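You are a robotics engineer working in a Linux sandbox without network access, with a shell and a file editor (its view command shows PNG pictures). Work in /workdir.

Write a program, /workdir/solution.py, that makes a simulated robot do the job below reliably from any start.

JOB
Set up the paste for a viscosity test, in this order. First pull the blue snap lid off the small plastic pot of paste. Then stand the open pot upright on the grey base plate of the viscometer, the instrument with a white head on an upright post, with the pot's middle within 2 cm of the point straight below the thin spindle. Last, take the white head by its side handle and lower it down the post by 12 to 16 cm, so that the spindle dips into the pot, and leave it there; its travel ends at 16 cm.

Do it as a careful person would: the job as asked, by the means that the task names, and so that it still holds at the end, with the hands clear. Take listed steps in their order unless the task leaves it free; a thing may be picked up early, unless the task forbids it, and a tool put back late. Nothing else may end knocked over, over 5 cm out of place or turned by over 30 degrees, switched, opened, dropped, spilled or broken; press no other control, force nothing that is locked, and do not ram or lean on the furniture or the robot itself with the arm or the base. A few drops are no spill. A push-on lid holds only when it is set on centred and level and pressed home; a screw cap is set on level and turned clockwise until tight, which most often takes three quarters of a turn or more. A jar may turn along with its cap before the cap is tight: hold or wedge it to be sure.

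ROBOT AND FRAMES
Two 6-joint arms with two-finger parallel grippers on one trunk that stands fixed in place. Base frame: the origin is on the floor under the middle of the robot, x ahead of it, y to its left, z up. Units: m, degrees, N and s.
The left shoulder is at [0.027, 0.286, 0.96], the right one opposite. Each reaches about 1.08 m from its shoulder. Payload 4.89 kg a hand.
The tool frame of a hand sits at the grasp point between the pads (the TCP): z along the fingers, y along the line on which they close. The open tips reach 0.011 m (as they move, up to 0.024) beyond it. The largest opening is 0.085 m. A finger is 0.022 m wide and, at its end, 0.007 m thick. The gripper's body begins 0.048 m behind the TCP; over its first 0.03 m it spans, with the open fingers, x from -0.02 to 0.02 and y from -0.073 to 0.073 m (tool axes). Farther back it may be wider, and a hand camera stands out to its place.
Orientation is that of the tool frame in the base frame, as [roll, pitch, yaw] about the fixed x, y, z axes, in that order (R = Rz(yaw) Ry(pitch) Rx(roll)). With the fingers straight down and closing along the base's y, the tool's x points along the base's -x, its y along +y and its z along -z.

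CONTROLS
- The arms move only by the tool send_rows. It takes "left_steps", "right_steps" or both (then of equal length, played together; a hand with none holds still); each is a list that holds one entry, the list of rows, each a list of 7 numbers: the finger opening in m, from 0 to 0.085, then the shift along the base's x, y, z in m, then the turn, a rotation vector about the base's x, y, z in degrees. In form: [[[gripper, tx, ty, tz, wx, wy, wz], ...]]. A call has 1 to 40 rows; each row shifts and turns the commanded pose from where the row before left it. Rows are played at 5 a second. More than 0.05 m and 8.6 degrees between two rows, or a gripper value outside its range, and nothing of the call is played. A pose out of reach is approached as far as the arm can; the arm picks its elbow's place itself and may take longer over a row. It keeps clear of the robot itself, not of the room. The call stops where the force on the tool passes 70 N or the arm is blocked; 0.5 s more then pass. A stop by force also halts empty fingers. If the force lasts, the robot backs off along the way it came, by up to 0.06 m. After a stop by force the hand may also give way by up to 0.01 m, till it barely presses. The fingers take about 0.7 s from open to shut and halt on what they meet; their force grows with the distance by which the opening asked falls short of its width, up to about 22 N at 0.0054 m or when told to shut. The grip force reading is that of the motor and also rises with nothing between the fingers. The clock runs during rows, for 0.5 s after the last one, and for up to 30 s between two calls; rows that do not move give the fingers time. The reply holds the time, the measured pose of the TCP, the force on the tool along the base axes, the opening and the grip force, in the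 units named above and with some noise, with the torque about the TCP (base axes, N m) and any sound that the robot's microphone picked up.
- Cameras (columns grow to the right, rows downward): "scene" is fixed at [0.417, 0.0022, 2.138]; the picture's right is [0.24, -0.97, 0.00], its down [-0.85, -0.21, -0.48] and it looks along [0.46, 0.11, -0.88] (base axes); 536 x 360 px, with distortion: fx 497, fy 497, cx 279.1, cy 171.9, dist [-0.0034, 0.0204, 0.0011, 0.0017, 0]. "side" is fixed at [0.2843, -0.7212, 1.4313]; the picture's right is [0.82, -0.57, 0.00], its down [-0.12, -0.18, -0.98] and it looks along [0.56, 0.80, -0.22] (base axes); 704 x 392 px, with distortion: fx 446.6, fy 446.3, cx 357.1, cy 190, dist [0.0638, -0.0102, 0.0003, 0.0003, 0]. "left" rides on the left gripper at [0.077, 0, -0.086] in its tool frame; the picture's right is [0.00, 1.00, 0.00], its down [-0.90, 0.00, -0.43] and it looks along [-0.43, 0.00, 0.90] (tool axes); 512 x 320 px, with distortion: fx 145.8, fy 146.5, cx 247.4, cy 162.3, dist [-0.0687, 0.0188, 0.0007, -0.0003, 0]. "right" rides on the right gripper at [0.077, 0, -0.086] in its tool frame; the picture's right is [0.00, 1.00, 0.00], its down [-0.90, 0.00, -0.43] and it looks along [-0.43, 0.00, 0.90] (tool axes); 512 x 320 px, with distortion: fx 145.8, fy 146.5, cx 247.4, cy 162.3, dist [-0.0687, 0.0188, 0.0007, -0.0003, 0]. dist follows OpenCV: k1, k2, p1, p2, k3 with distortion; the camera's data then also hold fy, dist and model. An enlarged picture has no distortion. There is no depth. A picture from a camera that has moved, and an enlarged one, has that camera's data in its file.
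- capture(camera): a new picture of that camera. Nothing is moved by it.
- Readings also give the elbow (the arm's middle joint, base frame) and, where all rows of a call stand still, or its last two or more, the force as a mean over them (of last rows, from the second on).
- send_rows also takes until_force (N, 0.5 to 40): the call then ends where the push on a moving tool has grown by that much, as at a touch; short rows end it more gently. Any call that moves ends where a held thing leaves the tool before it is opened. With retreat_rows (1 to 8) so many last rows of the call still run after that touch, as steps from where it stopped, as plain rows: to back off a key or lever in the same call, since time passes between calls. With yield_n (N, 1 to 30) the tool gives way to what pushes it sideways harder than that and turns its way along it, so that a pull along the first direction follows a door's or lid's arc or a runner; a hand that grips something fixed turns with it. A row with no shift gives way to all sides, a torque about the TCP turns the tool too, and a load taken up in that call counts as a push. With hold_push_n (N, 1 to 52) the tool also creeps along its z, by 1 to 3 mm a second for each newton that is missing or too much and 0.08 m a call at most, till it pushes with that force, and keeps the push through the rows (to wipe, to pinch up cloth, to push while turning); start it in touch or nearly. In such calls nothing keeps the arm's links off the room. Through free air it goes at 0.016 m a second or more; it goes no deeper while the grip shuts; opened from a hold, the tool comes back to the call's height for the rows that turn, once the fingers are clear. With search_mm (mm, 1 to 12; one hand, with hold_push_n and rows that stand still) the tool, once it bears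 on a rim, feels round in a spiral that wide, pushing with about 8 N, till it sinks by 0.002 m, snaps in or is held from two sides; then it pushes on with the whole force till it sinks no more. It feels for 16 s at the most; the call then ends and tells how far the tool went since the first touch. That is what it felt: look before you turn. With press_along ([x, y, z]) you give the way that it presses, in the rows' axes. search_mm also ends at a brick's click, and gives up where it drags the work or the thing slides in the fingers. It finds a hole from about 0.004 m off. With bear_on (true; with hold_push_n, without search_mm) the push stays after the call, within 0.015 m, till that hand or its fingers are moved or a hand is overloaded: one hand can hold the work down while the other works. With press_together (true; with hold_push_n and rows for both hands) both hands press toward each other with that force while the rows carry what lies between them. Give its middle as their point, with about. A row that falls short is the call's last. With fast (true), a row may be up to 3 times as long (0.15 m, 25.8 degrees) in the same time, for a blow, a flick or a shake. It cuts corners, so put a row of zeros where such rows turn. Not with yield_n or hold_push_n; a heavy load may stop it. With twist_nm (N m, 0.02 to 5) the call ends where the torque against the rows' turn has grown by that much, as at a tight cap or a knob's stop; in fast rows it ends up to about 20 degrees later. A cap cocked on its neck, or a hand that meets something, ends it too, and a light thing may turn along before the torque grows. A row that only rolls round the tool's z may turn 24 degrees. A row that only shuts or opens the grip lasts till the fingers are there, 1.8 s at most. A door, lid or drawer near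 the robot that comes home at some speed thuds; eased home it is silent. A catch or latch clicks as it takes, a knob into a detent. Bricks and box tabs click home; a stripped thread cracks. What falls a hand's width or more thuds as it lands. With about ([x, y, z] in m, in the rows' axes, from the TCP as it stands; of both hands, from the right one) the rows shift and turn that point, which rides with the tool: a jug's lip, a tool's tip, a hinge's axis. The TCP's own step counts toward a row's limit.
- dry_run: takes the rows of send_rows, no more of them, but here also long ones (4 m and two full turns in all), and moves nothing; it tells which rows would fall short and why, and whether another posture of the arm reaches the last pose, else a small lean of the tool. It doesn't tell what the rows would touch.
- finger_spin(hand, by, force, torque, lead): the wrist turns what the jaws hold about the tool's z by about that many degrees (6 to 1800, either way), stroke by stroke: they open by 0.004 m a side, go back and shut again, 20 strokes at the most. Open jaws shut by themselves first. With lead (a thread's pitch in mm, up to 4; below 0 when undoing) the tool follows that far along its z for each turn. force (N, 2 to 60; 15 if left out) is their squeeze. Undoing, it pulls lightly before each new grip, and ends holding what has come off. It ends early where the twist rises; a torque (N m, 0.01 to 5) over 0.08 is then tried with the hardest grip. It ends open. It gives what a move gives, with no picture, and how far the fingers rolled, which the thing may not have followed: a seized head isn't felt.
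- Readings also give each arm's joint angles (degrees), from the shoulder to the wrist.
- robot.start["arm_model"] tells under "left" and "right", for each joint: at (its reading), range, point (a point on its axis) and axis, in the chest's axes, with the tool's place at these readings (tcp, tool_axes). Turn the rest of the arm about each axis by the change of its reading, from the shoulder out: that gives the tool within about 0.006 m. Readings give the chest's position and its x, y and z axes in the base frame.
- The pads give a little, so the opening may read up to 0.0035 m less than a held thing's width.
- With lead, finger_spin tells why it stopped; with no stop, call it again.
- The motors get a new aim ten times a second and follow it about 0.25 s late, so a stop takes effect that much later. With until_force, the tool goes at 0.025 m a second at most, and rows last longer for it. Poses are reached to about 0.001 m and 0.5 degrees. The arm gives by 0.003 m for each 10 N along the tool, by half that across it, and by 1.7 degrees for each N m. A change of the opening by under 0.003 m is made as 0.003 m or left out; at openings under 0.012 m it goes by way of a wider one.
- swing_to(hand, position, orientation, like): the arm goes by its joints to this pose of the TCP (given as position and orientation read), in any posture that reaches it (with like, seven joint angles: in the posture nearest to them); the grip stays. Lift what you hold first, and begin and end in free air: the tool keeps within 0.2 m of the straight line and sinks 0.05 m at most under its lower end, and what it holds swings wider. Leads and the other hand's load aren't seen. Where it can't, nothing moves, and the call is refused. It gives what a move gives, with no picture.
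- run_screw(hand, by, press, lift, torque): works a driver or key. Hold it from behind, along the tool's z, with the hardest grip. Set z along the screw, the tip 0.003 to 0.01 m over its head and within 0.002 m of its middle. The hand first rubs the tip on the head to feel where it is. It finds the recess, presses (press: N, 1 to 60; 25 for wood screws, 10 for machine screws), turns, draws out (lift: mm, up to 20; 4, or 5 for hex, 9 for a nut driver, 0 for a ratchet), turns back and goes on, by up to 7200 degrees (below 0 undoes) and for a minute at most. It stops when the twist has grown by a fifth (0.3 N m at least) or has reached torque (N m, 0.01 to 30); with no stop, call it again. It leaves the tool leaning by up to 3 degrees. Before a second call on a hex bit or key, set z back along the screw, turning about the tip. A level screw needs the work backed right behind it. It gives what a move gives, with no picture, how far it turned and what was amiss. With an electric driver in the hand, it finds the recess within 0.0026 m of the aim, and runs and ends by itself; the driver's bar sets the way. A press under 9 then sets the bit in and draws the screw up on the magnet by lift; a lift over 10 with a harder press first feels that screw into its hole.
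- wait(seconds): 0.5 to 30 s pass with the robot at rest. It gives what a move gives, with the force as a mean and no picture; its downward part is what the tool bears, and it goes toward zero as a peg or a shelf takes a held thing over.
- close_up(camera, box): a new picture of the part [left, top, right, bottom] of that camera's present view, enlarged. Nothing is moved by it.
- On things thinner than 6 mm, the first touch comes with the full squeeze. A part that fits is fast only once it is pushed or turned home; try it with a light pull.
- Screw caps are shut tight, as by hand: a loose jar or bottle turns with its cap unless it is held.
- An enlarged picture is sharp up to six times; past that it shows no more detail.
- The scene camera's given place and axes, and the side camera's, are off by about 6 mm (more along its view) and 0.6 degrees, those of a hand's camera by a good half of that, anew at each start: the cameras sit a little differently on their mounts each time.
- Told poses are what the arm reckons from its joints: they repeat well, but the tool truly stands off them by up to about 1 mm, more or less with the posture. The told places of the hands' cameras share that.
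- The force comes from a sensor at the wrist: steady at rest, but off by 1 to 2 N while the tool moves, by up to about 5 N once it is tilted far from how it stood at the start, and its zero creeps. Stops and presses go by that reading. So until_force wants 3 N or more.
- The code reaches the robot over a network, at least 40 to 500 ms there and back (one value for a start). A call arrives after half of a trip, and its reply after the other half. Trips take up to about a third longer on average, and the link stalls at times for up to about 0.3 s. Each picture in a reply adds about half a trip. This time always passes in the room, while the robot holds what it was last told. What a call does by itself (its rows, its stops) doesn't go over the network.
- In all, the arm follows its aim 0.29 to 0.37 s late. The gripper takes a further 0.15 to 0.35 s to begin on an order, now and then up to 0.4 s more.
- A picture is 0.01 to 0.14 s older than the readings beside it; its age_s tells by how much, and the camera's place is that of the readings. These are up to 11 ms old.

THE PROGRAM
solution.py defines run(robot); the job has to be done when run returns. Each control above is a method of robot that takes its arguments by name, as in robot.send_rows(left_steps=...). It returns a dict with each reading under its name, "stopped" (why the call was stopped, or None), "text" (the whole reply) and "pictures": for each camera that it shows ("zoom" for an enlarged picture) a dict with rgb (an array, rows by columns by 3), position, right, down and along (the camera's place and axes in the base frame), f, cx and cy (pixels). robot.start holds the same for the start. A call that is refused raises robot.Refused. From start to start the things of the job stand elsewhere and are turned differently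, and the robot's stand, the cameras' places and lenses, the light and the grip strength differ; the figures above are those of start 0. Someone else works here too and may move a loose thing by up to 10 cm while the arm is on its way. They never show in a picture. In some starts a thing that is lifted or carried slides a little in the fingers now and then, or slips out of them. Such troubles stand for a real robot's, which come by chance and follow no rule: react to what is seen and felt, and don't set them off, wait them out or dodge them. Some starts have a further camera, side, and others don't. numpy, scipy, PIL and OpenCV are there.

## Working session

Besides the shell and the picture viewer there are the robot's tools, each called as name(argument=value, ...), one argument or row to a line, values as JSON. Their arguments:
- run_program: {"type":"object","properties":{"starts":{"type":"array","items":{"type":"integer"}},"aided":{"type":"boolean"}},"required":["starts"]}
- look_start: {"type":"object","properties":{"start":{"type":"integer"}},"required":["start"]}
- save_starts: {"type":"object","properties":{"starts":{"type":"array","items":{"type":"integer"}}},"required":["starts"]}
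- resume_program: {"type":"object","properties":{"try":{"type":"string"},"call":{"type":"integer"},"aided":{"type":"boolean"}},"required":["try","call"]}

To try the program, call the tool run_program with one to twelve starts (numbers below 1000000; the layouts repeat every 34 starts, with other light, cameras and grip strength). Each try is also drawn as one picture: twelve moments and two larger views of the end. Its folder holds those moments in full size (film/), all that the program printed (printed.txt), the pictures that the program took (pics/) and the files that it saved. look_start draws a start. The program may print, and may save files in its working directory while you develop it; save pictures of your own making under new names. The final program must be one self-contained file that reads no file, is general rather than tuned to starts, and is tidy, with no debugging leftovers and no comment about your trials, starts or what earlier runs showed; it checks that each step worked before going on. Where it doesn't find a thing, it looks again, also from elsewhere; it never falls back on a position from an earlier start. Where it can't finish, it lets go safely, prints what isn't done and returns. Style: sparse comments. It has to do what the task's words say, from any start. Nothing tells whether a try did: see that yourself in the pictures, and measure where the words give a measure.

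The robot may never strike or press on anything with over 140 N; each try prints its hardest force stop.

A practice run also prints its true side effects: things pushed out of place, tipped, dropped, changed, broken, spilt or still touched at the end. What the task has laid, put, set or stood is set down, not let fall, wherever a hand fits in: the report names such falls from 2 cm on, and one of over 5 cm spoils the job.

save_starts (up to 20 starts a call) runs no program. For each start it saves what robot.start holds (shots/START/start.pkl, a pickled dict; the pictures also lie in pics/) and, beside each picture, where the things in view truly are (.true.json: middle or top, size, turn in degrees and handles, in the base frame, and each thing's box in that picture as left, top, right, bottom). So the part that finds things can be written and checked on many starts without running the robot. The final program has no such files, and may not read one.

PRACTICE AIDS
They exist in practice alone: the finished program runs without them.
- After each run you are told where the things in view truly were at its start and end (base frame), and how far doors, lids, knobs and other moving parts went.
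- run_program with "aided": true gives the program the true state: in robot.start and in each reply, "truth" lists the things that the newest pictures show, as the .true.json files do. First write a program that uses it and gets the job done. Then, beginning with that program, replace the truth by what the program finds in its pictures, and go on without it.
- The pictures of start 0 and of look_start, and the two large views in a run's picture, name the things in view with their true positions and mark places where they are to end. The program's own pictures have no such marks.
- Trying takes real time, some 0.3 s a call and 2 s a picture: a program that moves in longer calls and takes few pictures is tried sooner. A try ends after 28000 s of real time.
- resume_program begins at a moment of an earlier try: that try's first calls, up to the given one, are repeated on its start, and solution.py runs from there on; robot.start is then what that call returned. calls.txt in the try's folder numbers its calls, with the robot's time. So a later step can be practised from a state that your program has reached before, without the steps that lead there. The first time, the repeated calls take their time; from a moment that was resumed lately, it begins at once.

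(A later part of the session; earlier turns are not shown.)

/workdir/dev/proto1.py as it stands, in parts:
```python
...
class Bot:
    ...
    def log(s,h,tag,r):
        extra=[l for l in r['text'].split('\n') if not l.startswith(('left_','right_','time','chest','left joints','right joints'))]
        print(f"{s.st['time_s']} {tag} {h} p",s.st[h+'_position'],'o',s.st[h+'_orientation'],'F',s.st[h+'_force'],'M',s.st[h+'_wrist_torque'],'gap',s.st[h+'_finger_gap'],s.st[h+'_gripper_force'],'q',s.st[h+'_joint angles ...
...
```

View /workdir/runs/005_start25/film.png

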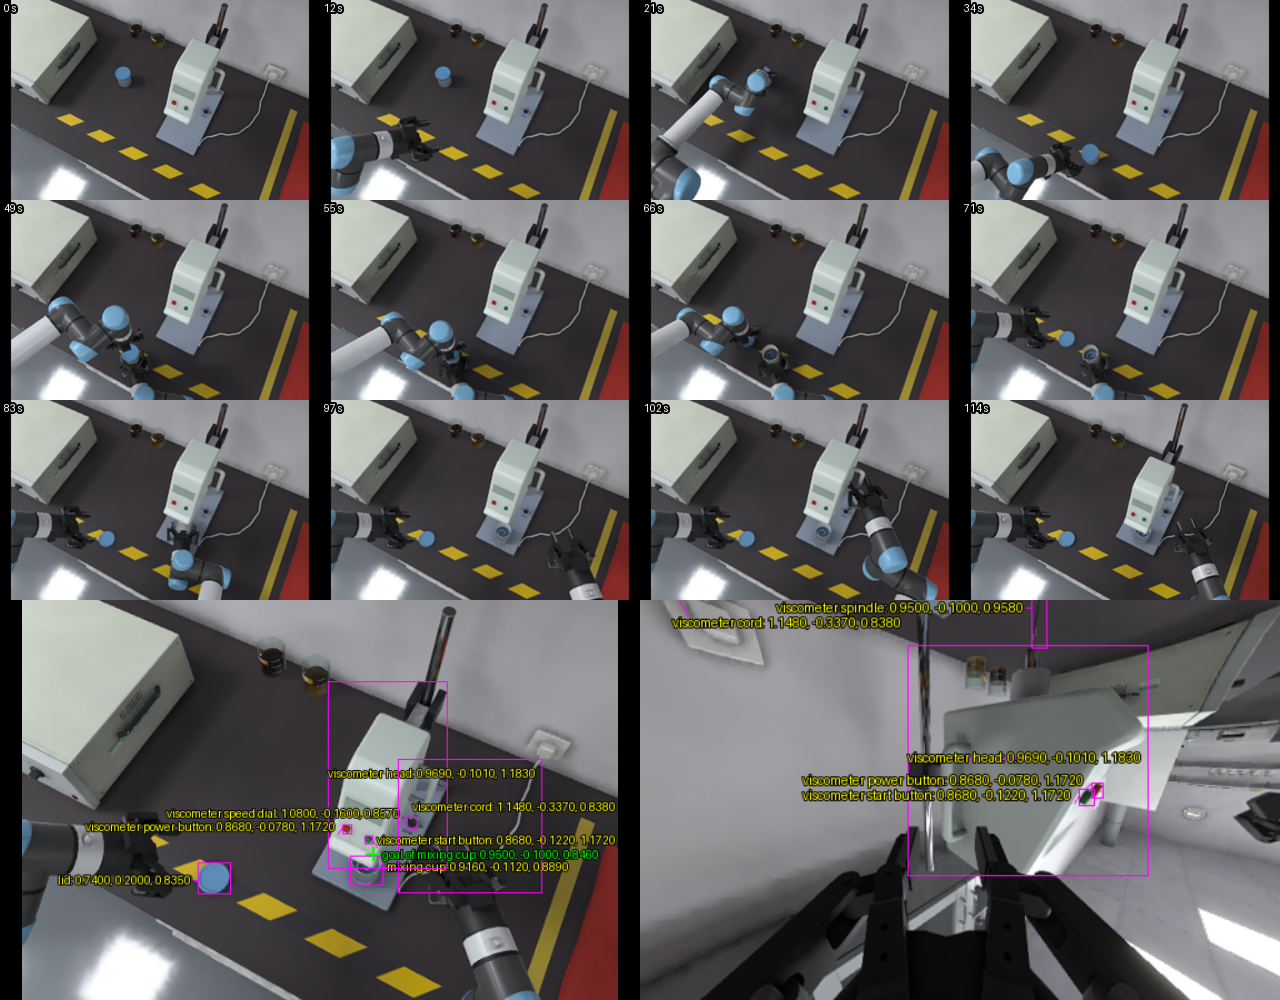

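```bash
cd /workdir && cat > dev/data.py <<'E'
import pickle, glob, numpy as np, cv2
STARTS=[1,2,3,6,9,10,20,21,25,26,28,29]
def load(k,run='005'): return pickle.load(open(f'/workdir/runs/{run}_start{k}/data.pkl','rb'))
def pick(D,tag,cam=None,i=0):
    L=[d for d in D if d['tag']==tag and (cam is None or d['cam']==cam)]
    return L[i] if len(L)>i or i<0 and L else None
def sheet(ims,cols,out,labels=None):
    H=max(i.shape[0] for i in ims); W=max(i.shape[1] for i in ims); o=[]
    for k,i in enumerate(ims):
        c=np.zeros((H,W,3),np.uint8); i=i if i.ndim==3 else np.dstack([i]*3); c[:i.shape[0],:i.shape[1]]=i
        if labels: cv2.putText(c,str(labels[k]),(4,14),0,0.5,(255,255,0),1)
        o.append(c)
    while len(o)%cols: o.append(np.zeros((H,W,3),np.uint8))
    cv2.imwrite(out,np.vstack([np.hstack(o[r:r+cols]) for r in range(0,len(o),cols)])[:,:,::-1])
E
cd dev && python3 -c "
from data import *
for tag,cam,out in (('around','left','t.png'),('held_open','right','t2.png')):
    ims=[pick(load(k),tag,cam)['pic']['rgb'] for k in STARTS]
    sheet(ims,3,out,STARTS)
"
```

```text
(no output)
```

View /workdir/dev/t.png

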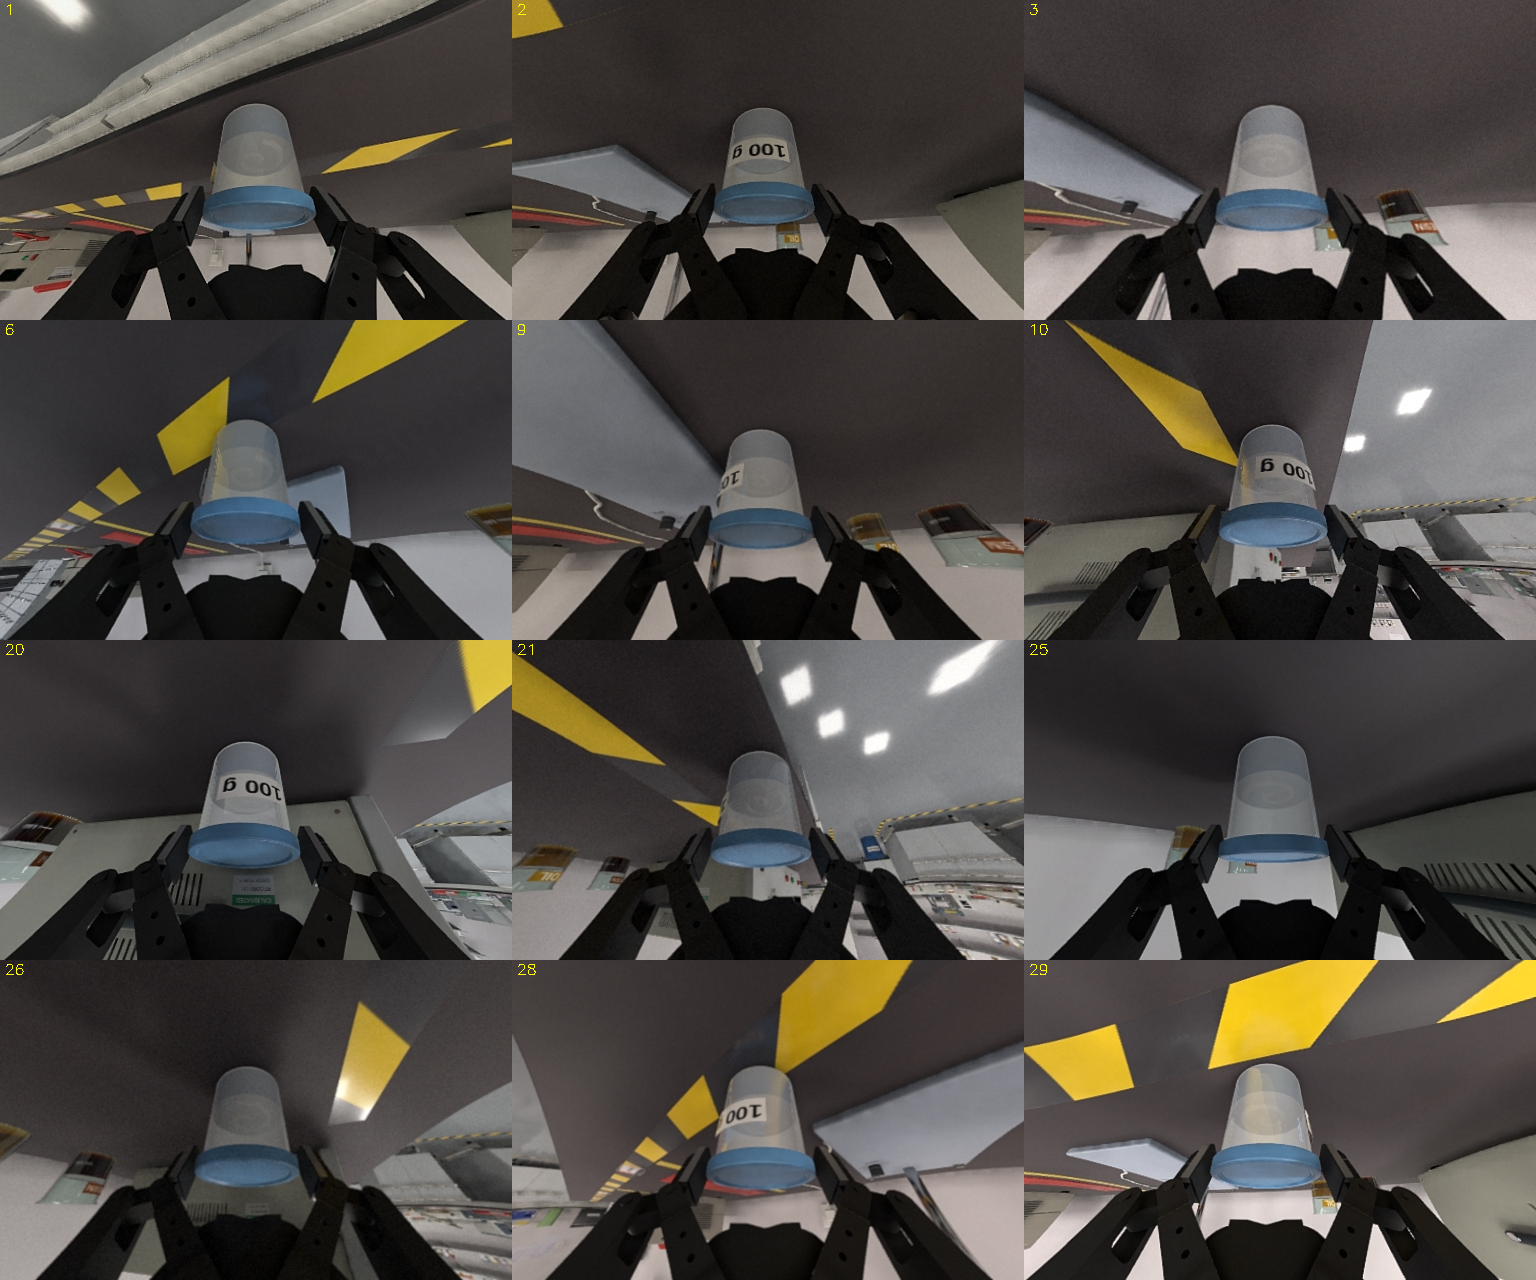

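View /workdir/dev/t2.png

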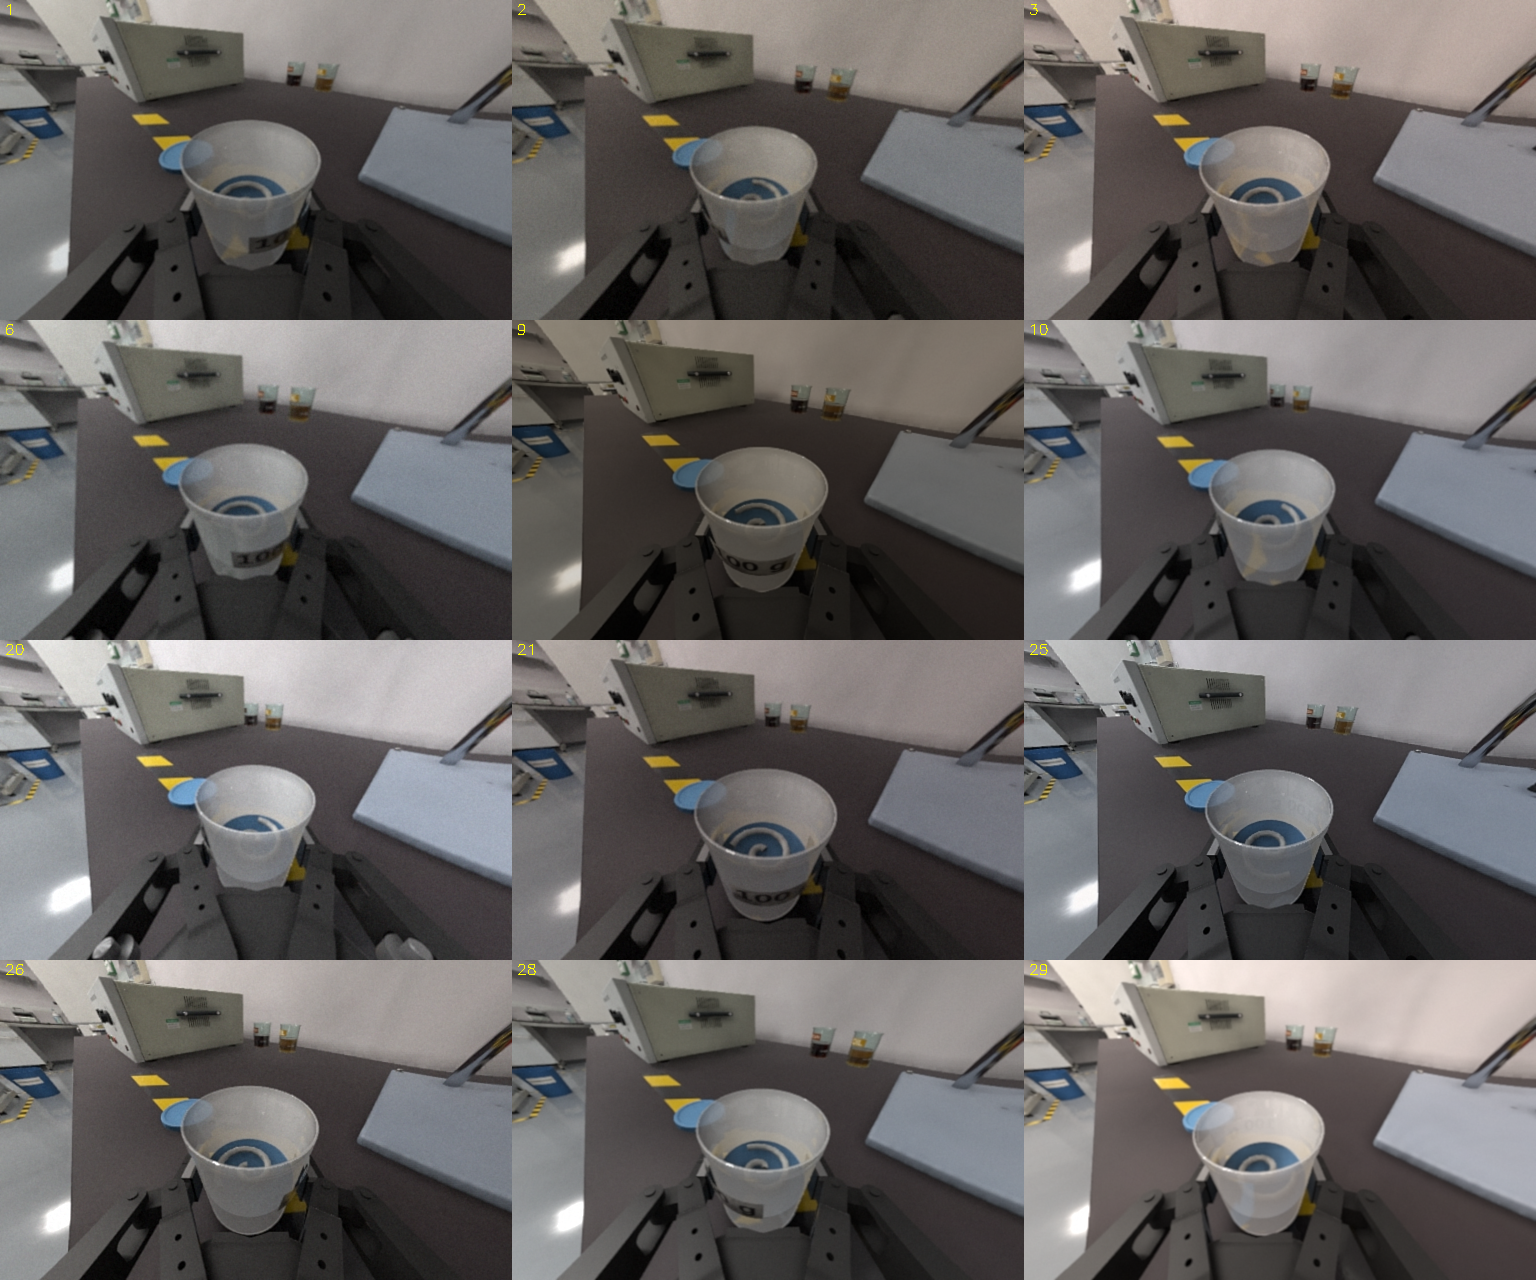

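```bash
cd /workdir/dev && python3 -c "
from data import *
ims=[];lab=[]
for k in (1,6,9,21,25,29):
    D=load(k)
    ims+=[pick(D,'open_zoom','right')['pic']['rgb'],pick(D,'open_zoom','left')['pic']['rgb'],pick(D,'end_zoom','left')['pic']['rgb']]; lab+=[k]*3
sheet(ims,3,'t.png',lab)
ims=[];lab=[]
for k in (1,9,21,29):
    D=load(k)
    for c in ('left','right'):
        ims+=[pick(D,'survey',c)['pic']['rgb'],pick(D,'visc',c)['pic']['rgb'],pick(D,'buttons',c)['pic']['rgb']]; lab+=[k]*3
sheet(ims[:18],3,'t2.png',lab)
"
```

```text
(no output)
```

View /workdir/dev/t.png

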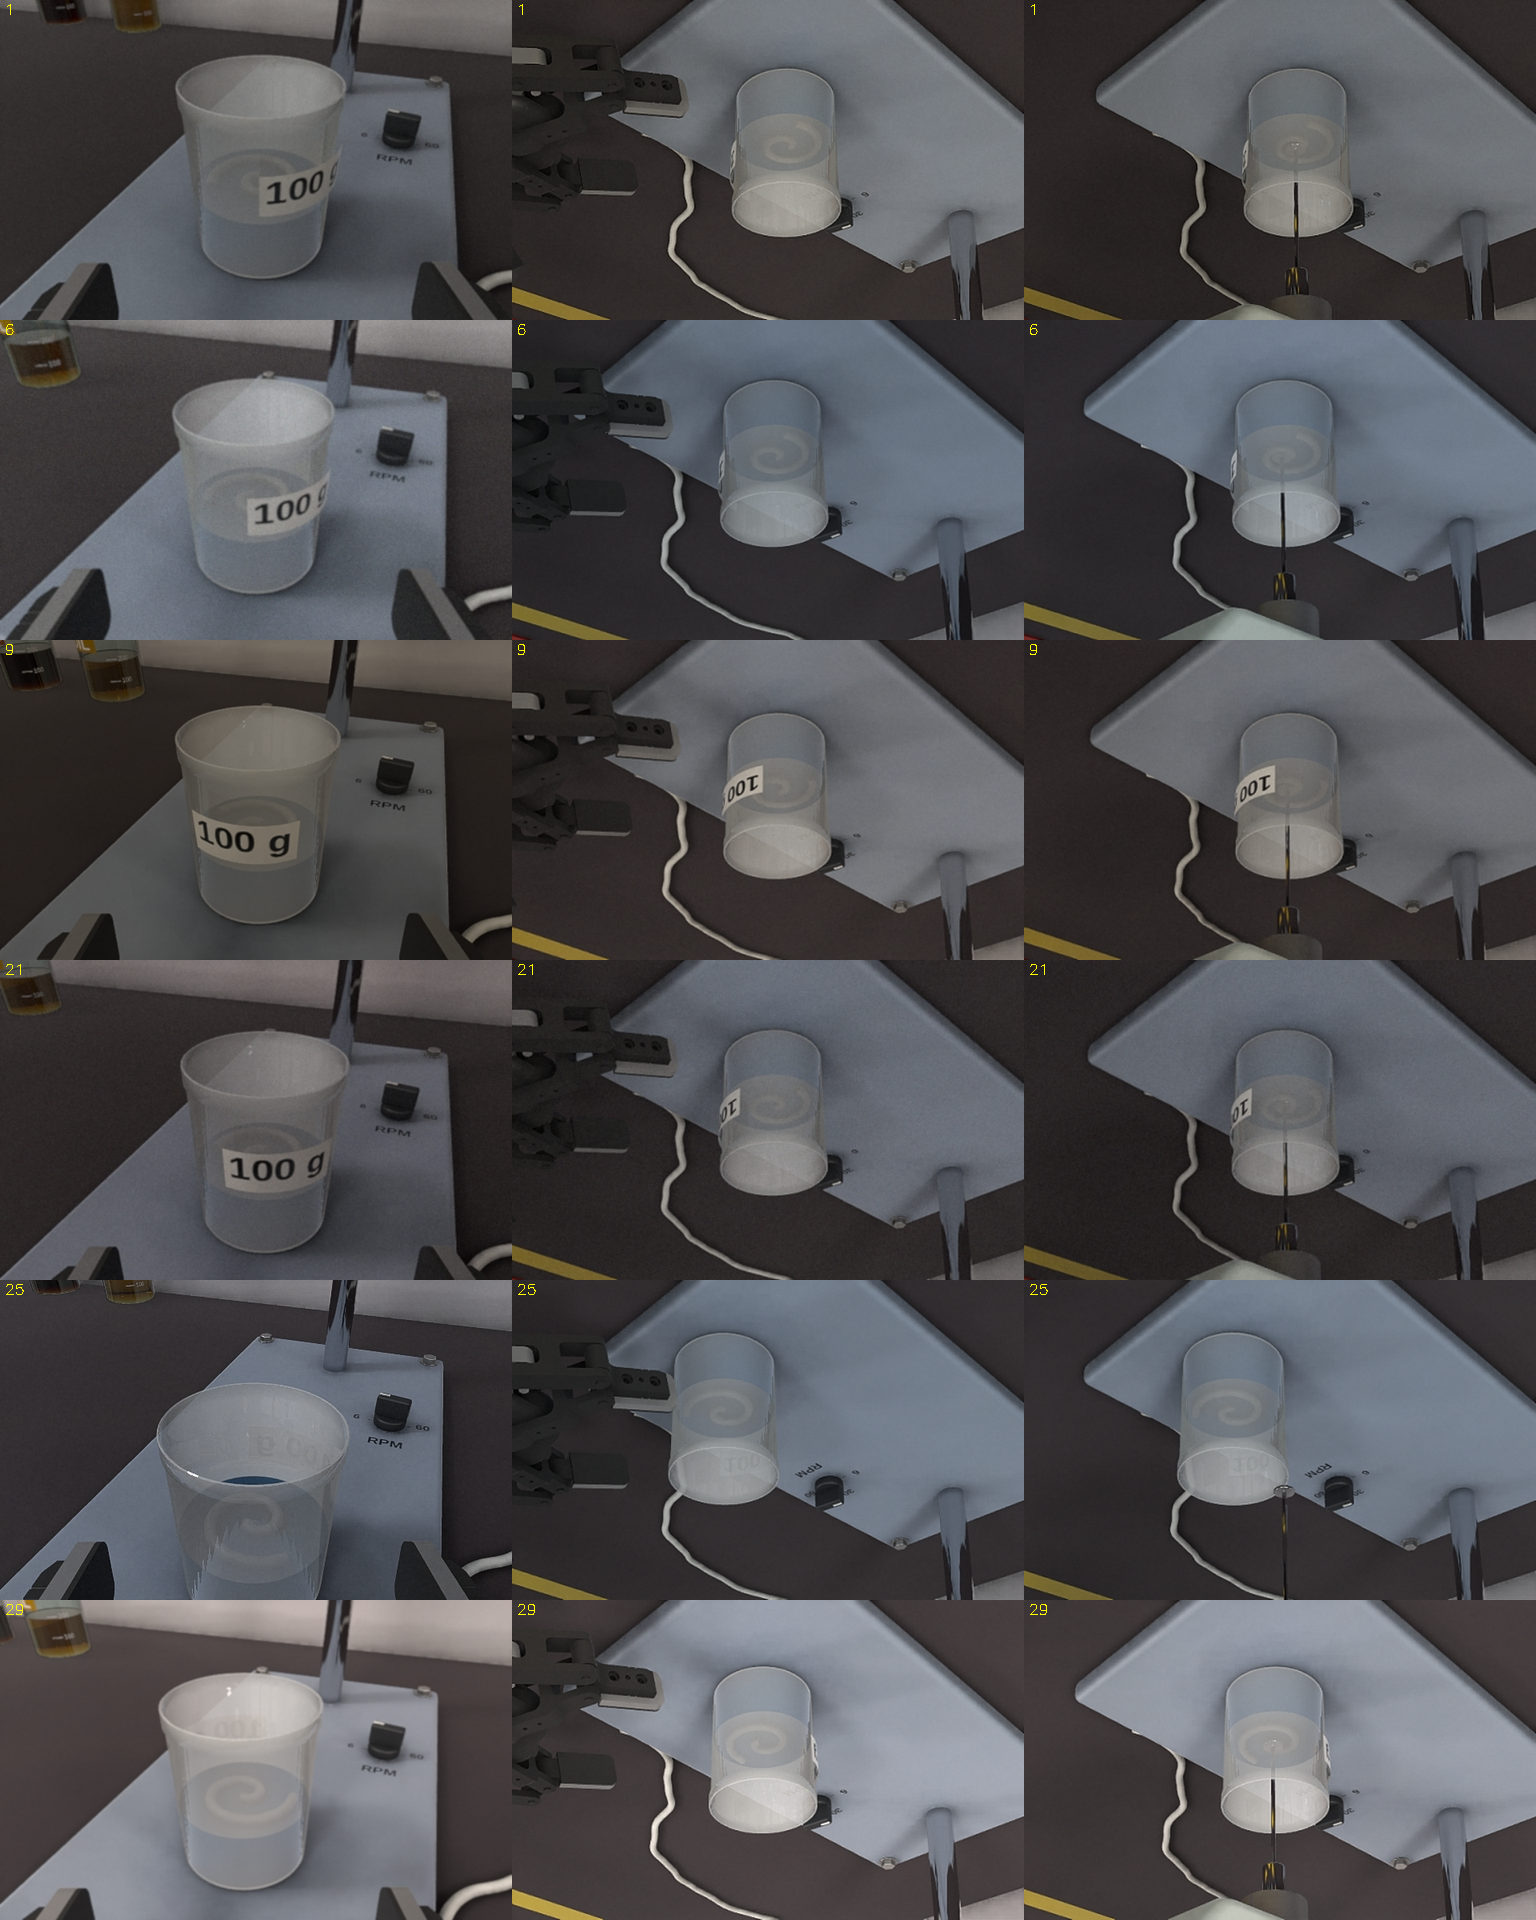

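View /workdir/dev/t2.png

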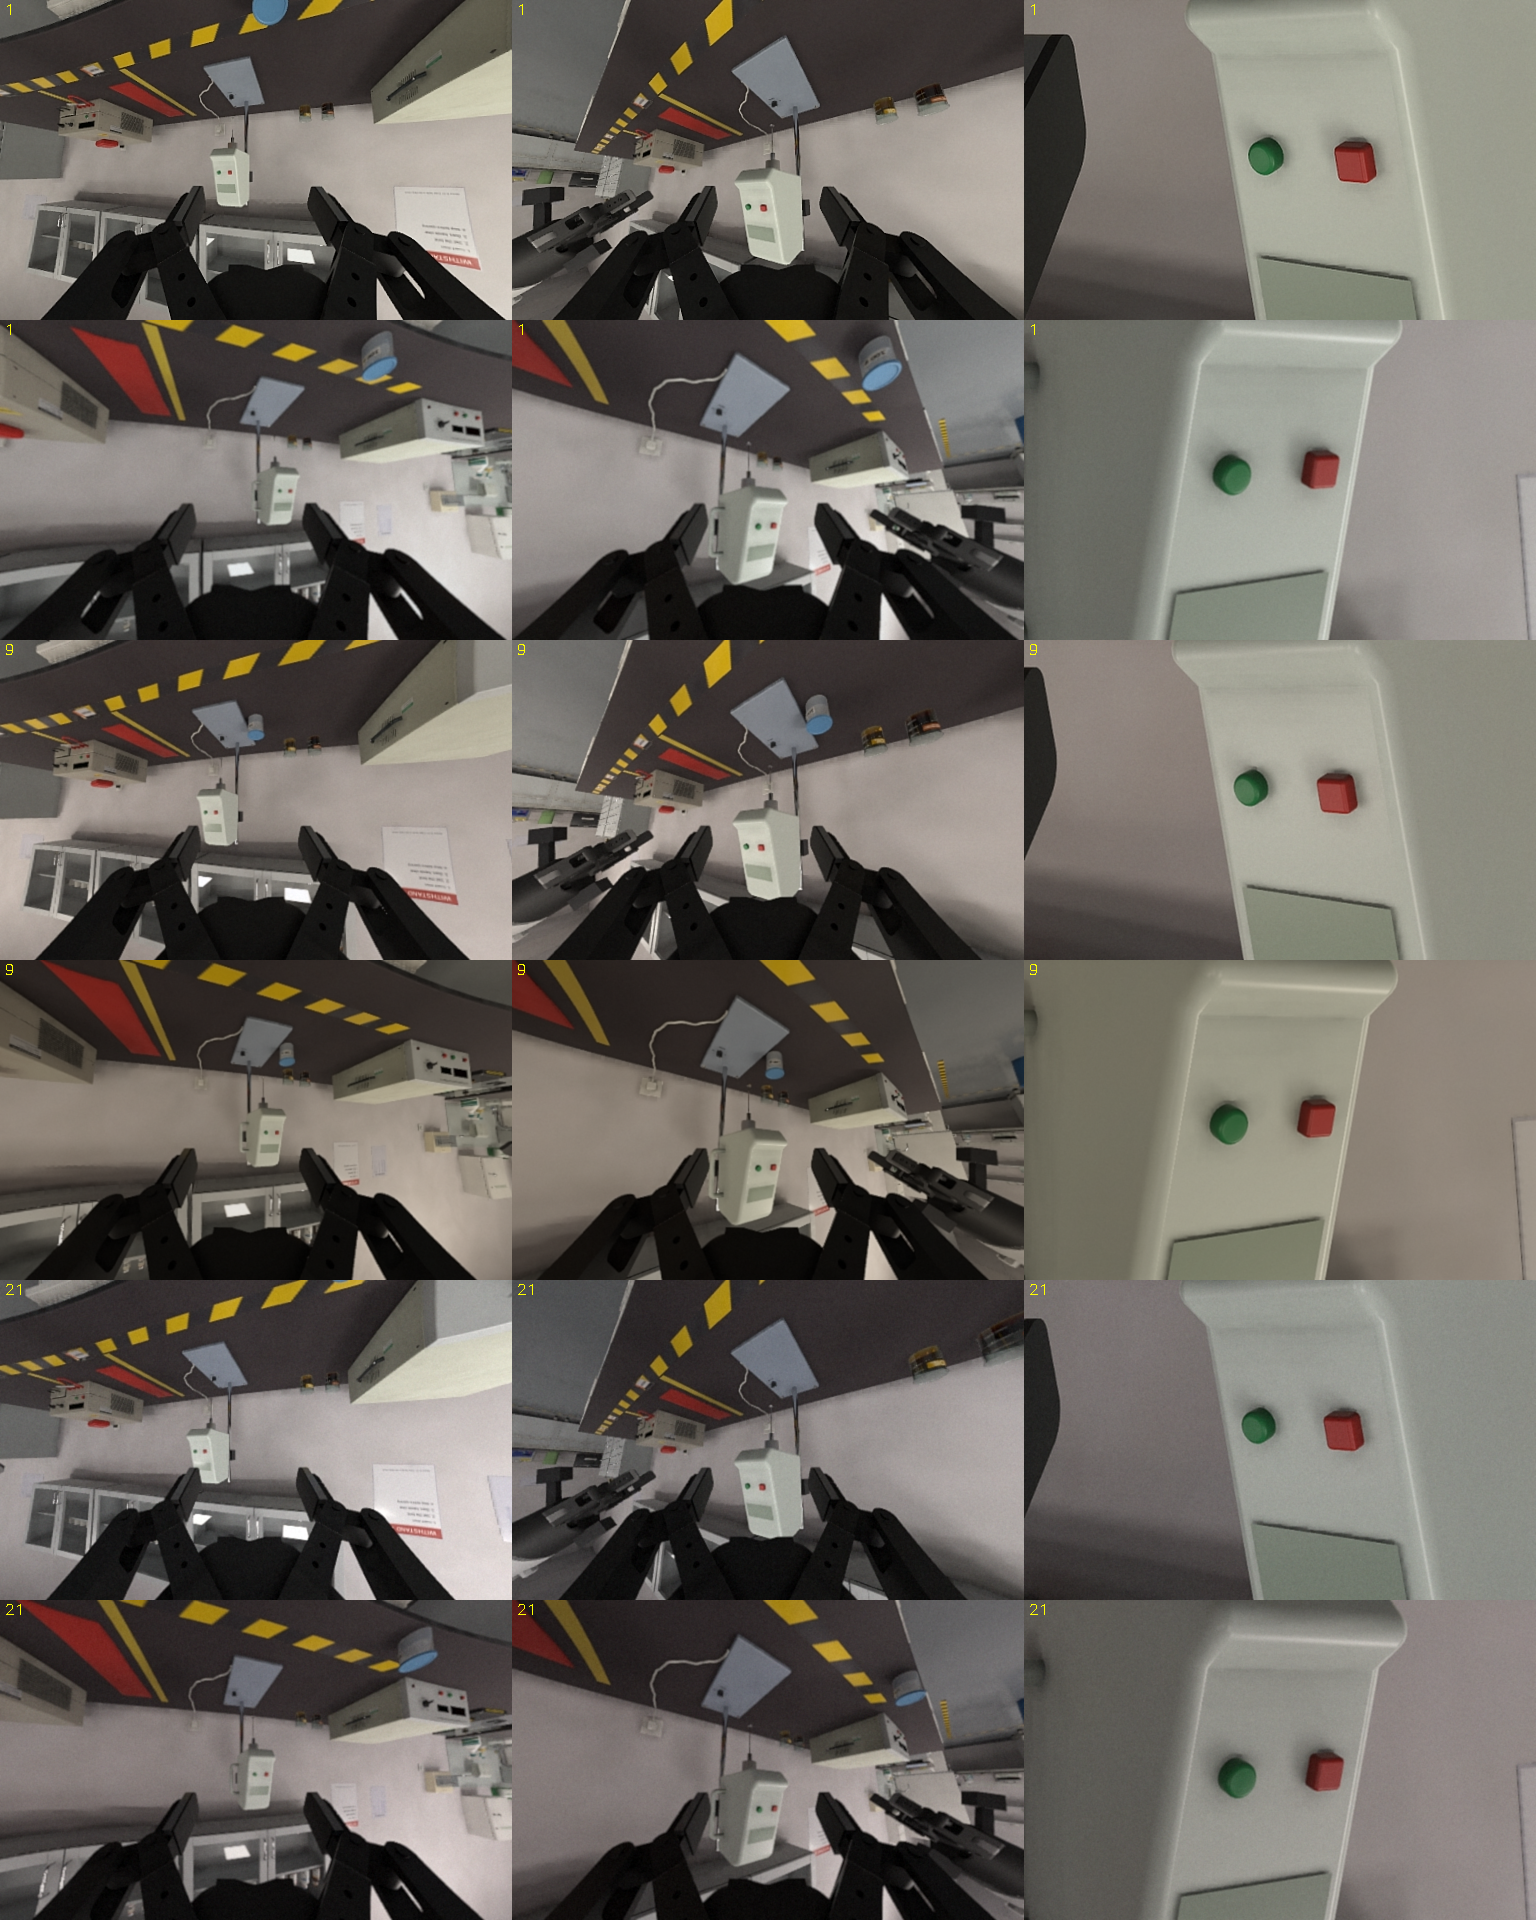

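```bash
cd /workdir/dev && python3 -c "
from data import *
ims=[];lab=[]
for k in range(0,12):
    S=pickle.load(open(f'../shots/{k}/start.pkl','rb'))
    for c in ('left','right'):
        im=S['pictures'][c]['rgb'][170:,60:440].astype(float)
        ims.append((np.clip(im/90,0,1)**0.8*255).astype(np.uint8)); lab.append(f'{k}{c[0]}')
sheet(ims,4,'t.png',lab)
print({k:(v if k!='rgb' else v.shape) for k,v in S['pictures']['left'].items()})
print(load(1)[7]['tag'],{k:(v if k!='rgb' else v.shape) for k,v in load(1)[7]['pic'].items()})
"
```

```text
{'position': array([0.2777, 0.1584, 1.4856]), 'right': array([ 2.2e-03,  1.0e+00, -8.0e-04]), 'down': array([ 0.9028, -0.0016,  0.43  ]), 'along': array([ 0.43  , -0.0017, -0.9028]), 'f': 145.8, 'cx': 247.4, 'cy': 162.3, 'fy': 146.5, 'dist': array([-0.0687,  0.0188,  0.0007, -0.0003,  0.    ]), 'model': 'radial', 'age_s': 0.076, 'rgb': (320, 512, 3)}
buttons {'position': array([0.5847, 0.2162, 1.2415]), 'right': array([ 0.571 ,  0.821 , -0.0028]), 'down': array([ 0.1798, -0.1218,  0.9762]), 'along': array([ 0.801 , -0.5579, -0.2172]), 'f': 843.8, 'cx': 306.1, 'cy': -102.4, 'age_s': 0.036, 'rgb': (320, 512, 3)}
```

View /workdir/dev/t.png

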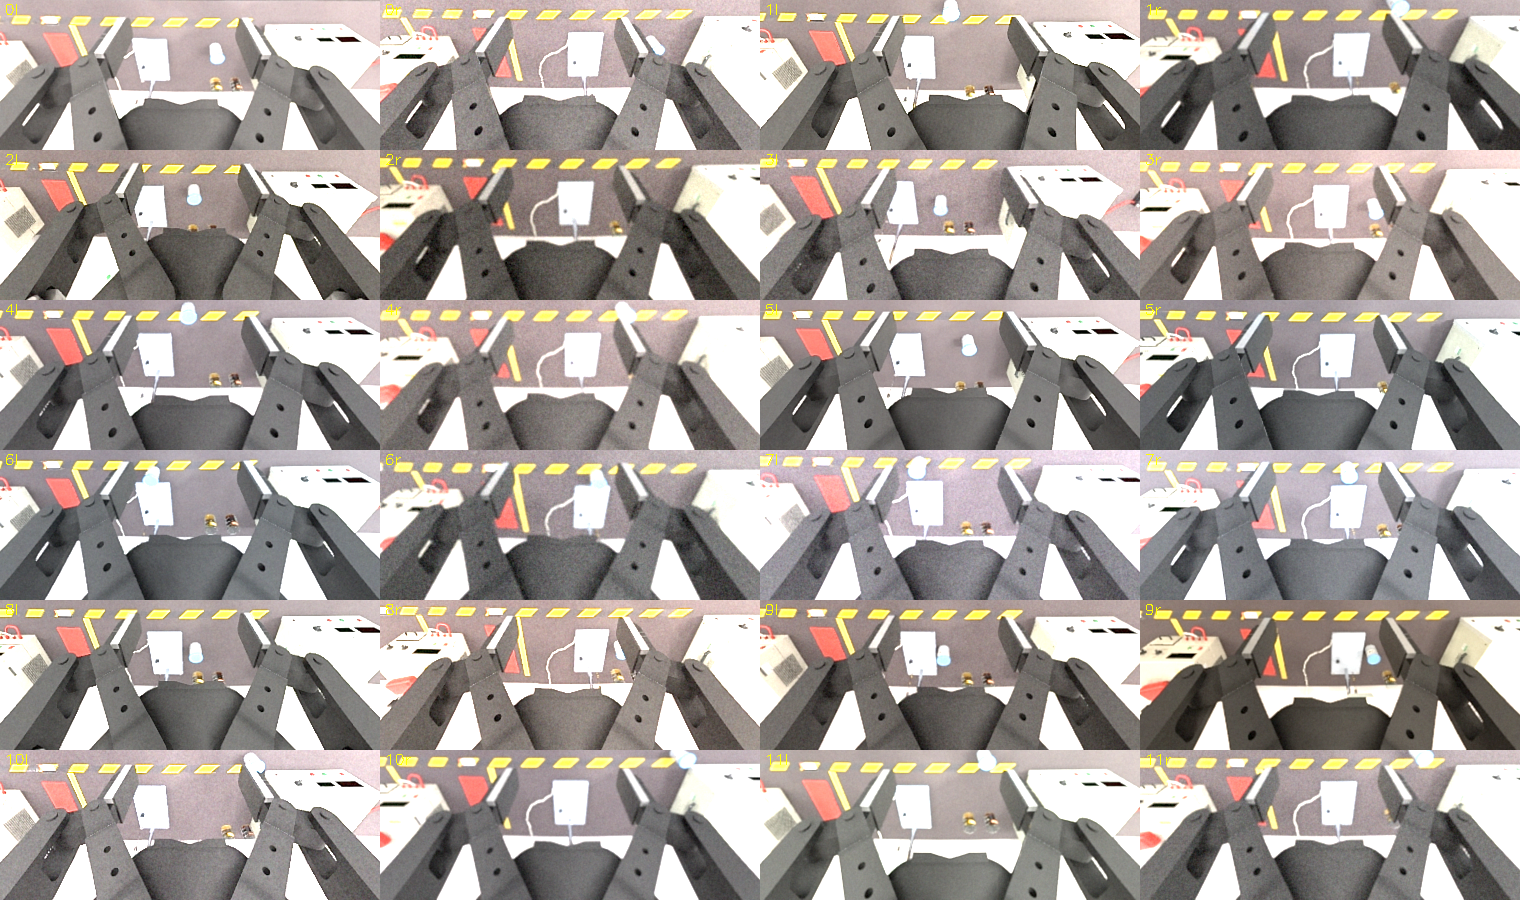

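```bash
cd /workdir/dev && cat > cal0.py <<'E'
from data import *
from scipy.optimize import least_squares, minimize
from scipy.ndimage import map_coordinates
from scipy.spatial.transform import Rotation as Rot
np.set_printoptions(precision=4,suppress=True,linewidth=160)
K=dict(f=145.8,fy=146.5,cx=247.4,cy=162.3); dist=[-0.0687,0.0188,0.0007,-0.0003,0]
S=pickle.load(open('../shots/0/start.pkl','rb')); p=S['pictures']['left']
R=Rot.from_euler('xyz',S['left_orientation'],degrees=True).as_matrix()
AX=np.array([R.T@p[k] for k in('right','down','along')]); C=R.T@(p['position']-np.array(S['left_position'])); print(AX,C)
def proj(X,off,rot=(0,0,0)):
    c=(X-C-off)@(AX@Rot.from_rotvec(rot).as_matrix().T).T
    x,y=c[...,0]/c[...,2],c[...,1]/c[...,2]; r=x*x+y*y; k=1+dist[0]*r+dist[1]*r*r
    return np.stack([K['cx']+K['f']*(x*k+2*dist[2]*x*y+dist[3]*(r+2*x*x)),K['cy']+K['fy']*(y*k+dist[2]*(r+2*y*y)+2*dist[3]*x*y)],-1)
def onx(u,v,x0):
    n=cv2.undistortPoints(np.array([[[u,v]]],float),np.array([[K['f'],0,K['cx']],[0,K['fy'],K['cy']],[0,0,1]]),np.array(dist))[0,0]
    d=np.array([*n,1])@AX; return C+d*(x0-C[0])/d[0]
def dark(rgb):
    g=rgb.astype(np.float32).mean(2); g=np.log(np.minimum(g,90)+4)
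    s=cv2.GaussianBlur(g,(0,0),1.6)
    return cv2.morphologyEx(s,cv2.MORPH_BLACKHAT,cv2.getStructuringElement(cv2.MORPH_ELLIPSE,(15,15)))
H=np.array([onx(u,v,0.0195) for u,v in((165,270),(172,296),(327,270),(320,296))]); print(H)
g=np.arange(-0.016,0.0161,0.0008); G=np.stack(np.meshgrid(g,g,g,indexing='ij'),-1).reshape(-1,1,3)
pics=[(k,c,pickle.load(open(f'../shots/{k}/start.pkl','rb'))['pictures'][c]['rgb']) for k in range(40) for c in('left','right')]
for it in range(3):
    obs=[];offs=[]; uv=proj(H[None],G)
    for k,c,rgb in pics:
        d=dark(rgb); d=cv2.GaussianBlur(d,(0,0),1.5 if it else 3)
        sc=np.sqrt(np.maximum(map_coordinates(d,[uv[...,1],uv[...,0]],order=1),0)).sum(1)
        i=sc.argmax(); pts=[]
        d=cv2.GaussianBlur(dark(rgb),(0,0),1.0)
        for u,v in uv[i]:
            u0,v0=int(round(u)),int(round(v)); w=d[max(v0-6,0):v0+7,u0-6:u0+7]; w=np.maximum(w-0.5*w.max(),0); yy,xx=np.mgrid[:w.shape[0],:w.shape[1]]
            pts.append([u0-6+(w*xx).sum()/w.sum(),v0-6+(w*yy).sum()/w.sum()])
        obs.append(pts); offs.append(G[i,0])
    obs=np.array(obs); offs=np.array(offs)
    def res(x):
        h=x[:6].reshape(2,3); Hh=np.vstack([h,h*[1,-1,1]]); o=x[6:].reshape(-1,1,3)
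        return np.r_[(proj(Hh[None],o)-obs).ravel(),o.mean(0).ravel()*1e4,(h[:,0]-0.0195)*1e4]
    s=least_squares(res,np.r_[H[:2].ravel(),offs.ravel()],loss='soft_l1',x_scale=1e-3)
    h=s.x[:6].reshape(2,3); H=np.vstack([h,h*[1,-1,1]]); o=s.x[6:].reshape(-1,3)
    e=np.abs(s.fun[:640]).reshape(-1,8).max(1); print(H[:2],np.sort(e)[[40,70,76,77,78,79]],(o@AX.T).std(0),np.abs(o@AX.T).max(0))
print([(pics[i][:2],e[i].round(1)) for i in np.argsort(-e)[:6]])
pickle.dump({p[:2]:x for p,x in zip(pics,o)},open('offs.pkl','wb'))
E
python3 cal0.py
```

```text
[[ 0.0011  1.      0.0002]
 [-0.9032  0.001  -0.4295]
 [-0.4295  0.0002  0.9032]] [ 0.0764 -0.0003 -0.0856]
[[ 0.0195 -0.0302 -0.0566]
 [ 0.0195 -0.0242 -0.0642]
 [ 0.0195  0.0288 -0.0566]
 [ 0.0195  0.0228 -0.0641]]
[[ 0.0195 -0.0299 -0.0568]
 [ 0.0195 -0.0242 -0.0634]] [0.3727 0.7134 1.1416 2.8526 3.9922 4.9413] [0.0027 0.0028 0.0038] [0.0099 0.0118 0.0129]
[[ 0.0195 -0.0296 -0.0569]
 [ 0.0195 -0.024  -0.0635]] [0.3989 0.7335 1.0893 1.4694 2.9578 3.4263] [0.0024 0.0026 0.0038] [0.007  0.0113 0.013 ]
[[ 0.0195 -0.0296 -0.0569]
 [ 0.0195 -0.024  -0.0635]] [0.3995 0.7343 1.0886 1.4684 3.35   3.4258] [0.0024 0.0026 0.0038] [0.007  0.0112 0.0129]
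[((21, 'right'), np.float64(3.4)), ((39, 'left'), np.float64(3.3)), ((38, 'left'), np.float64(1.5)), ((20, 'left'), np.float64(1.1)), ((39, 'right'), np.float64(0.9)), ((19, 'left'), np.float64(0.8))]
```

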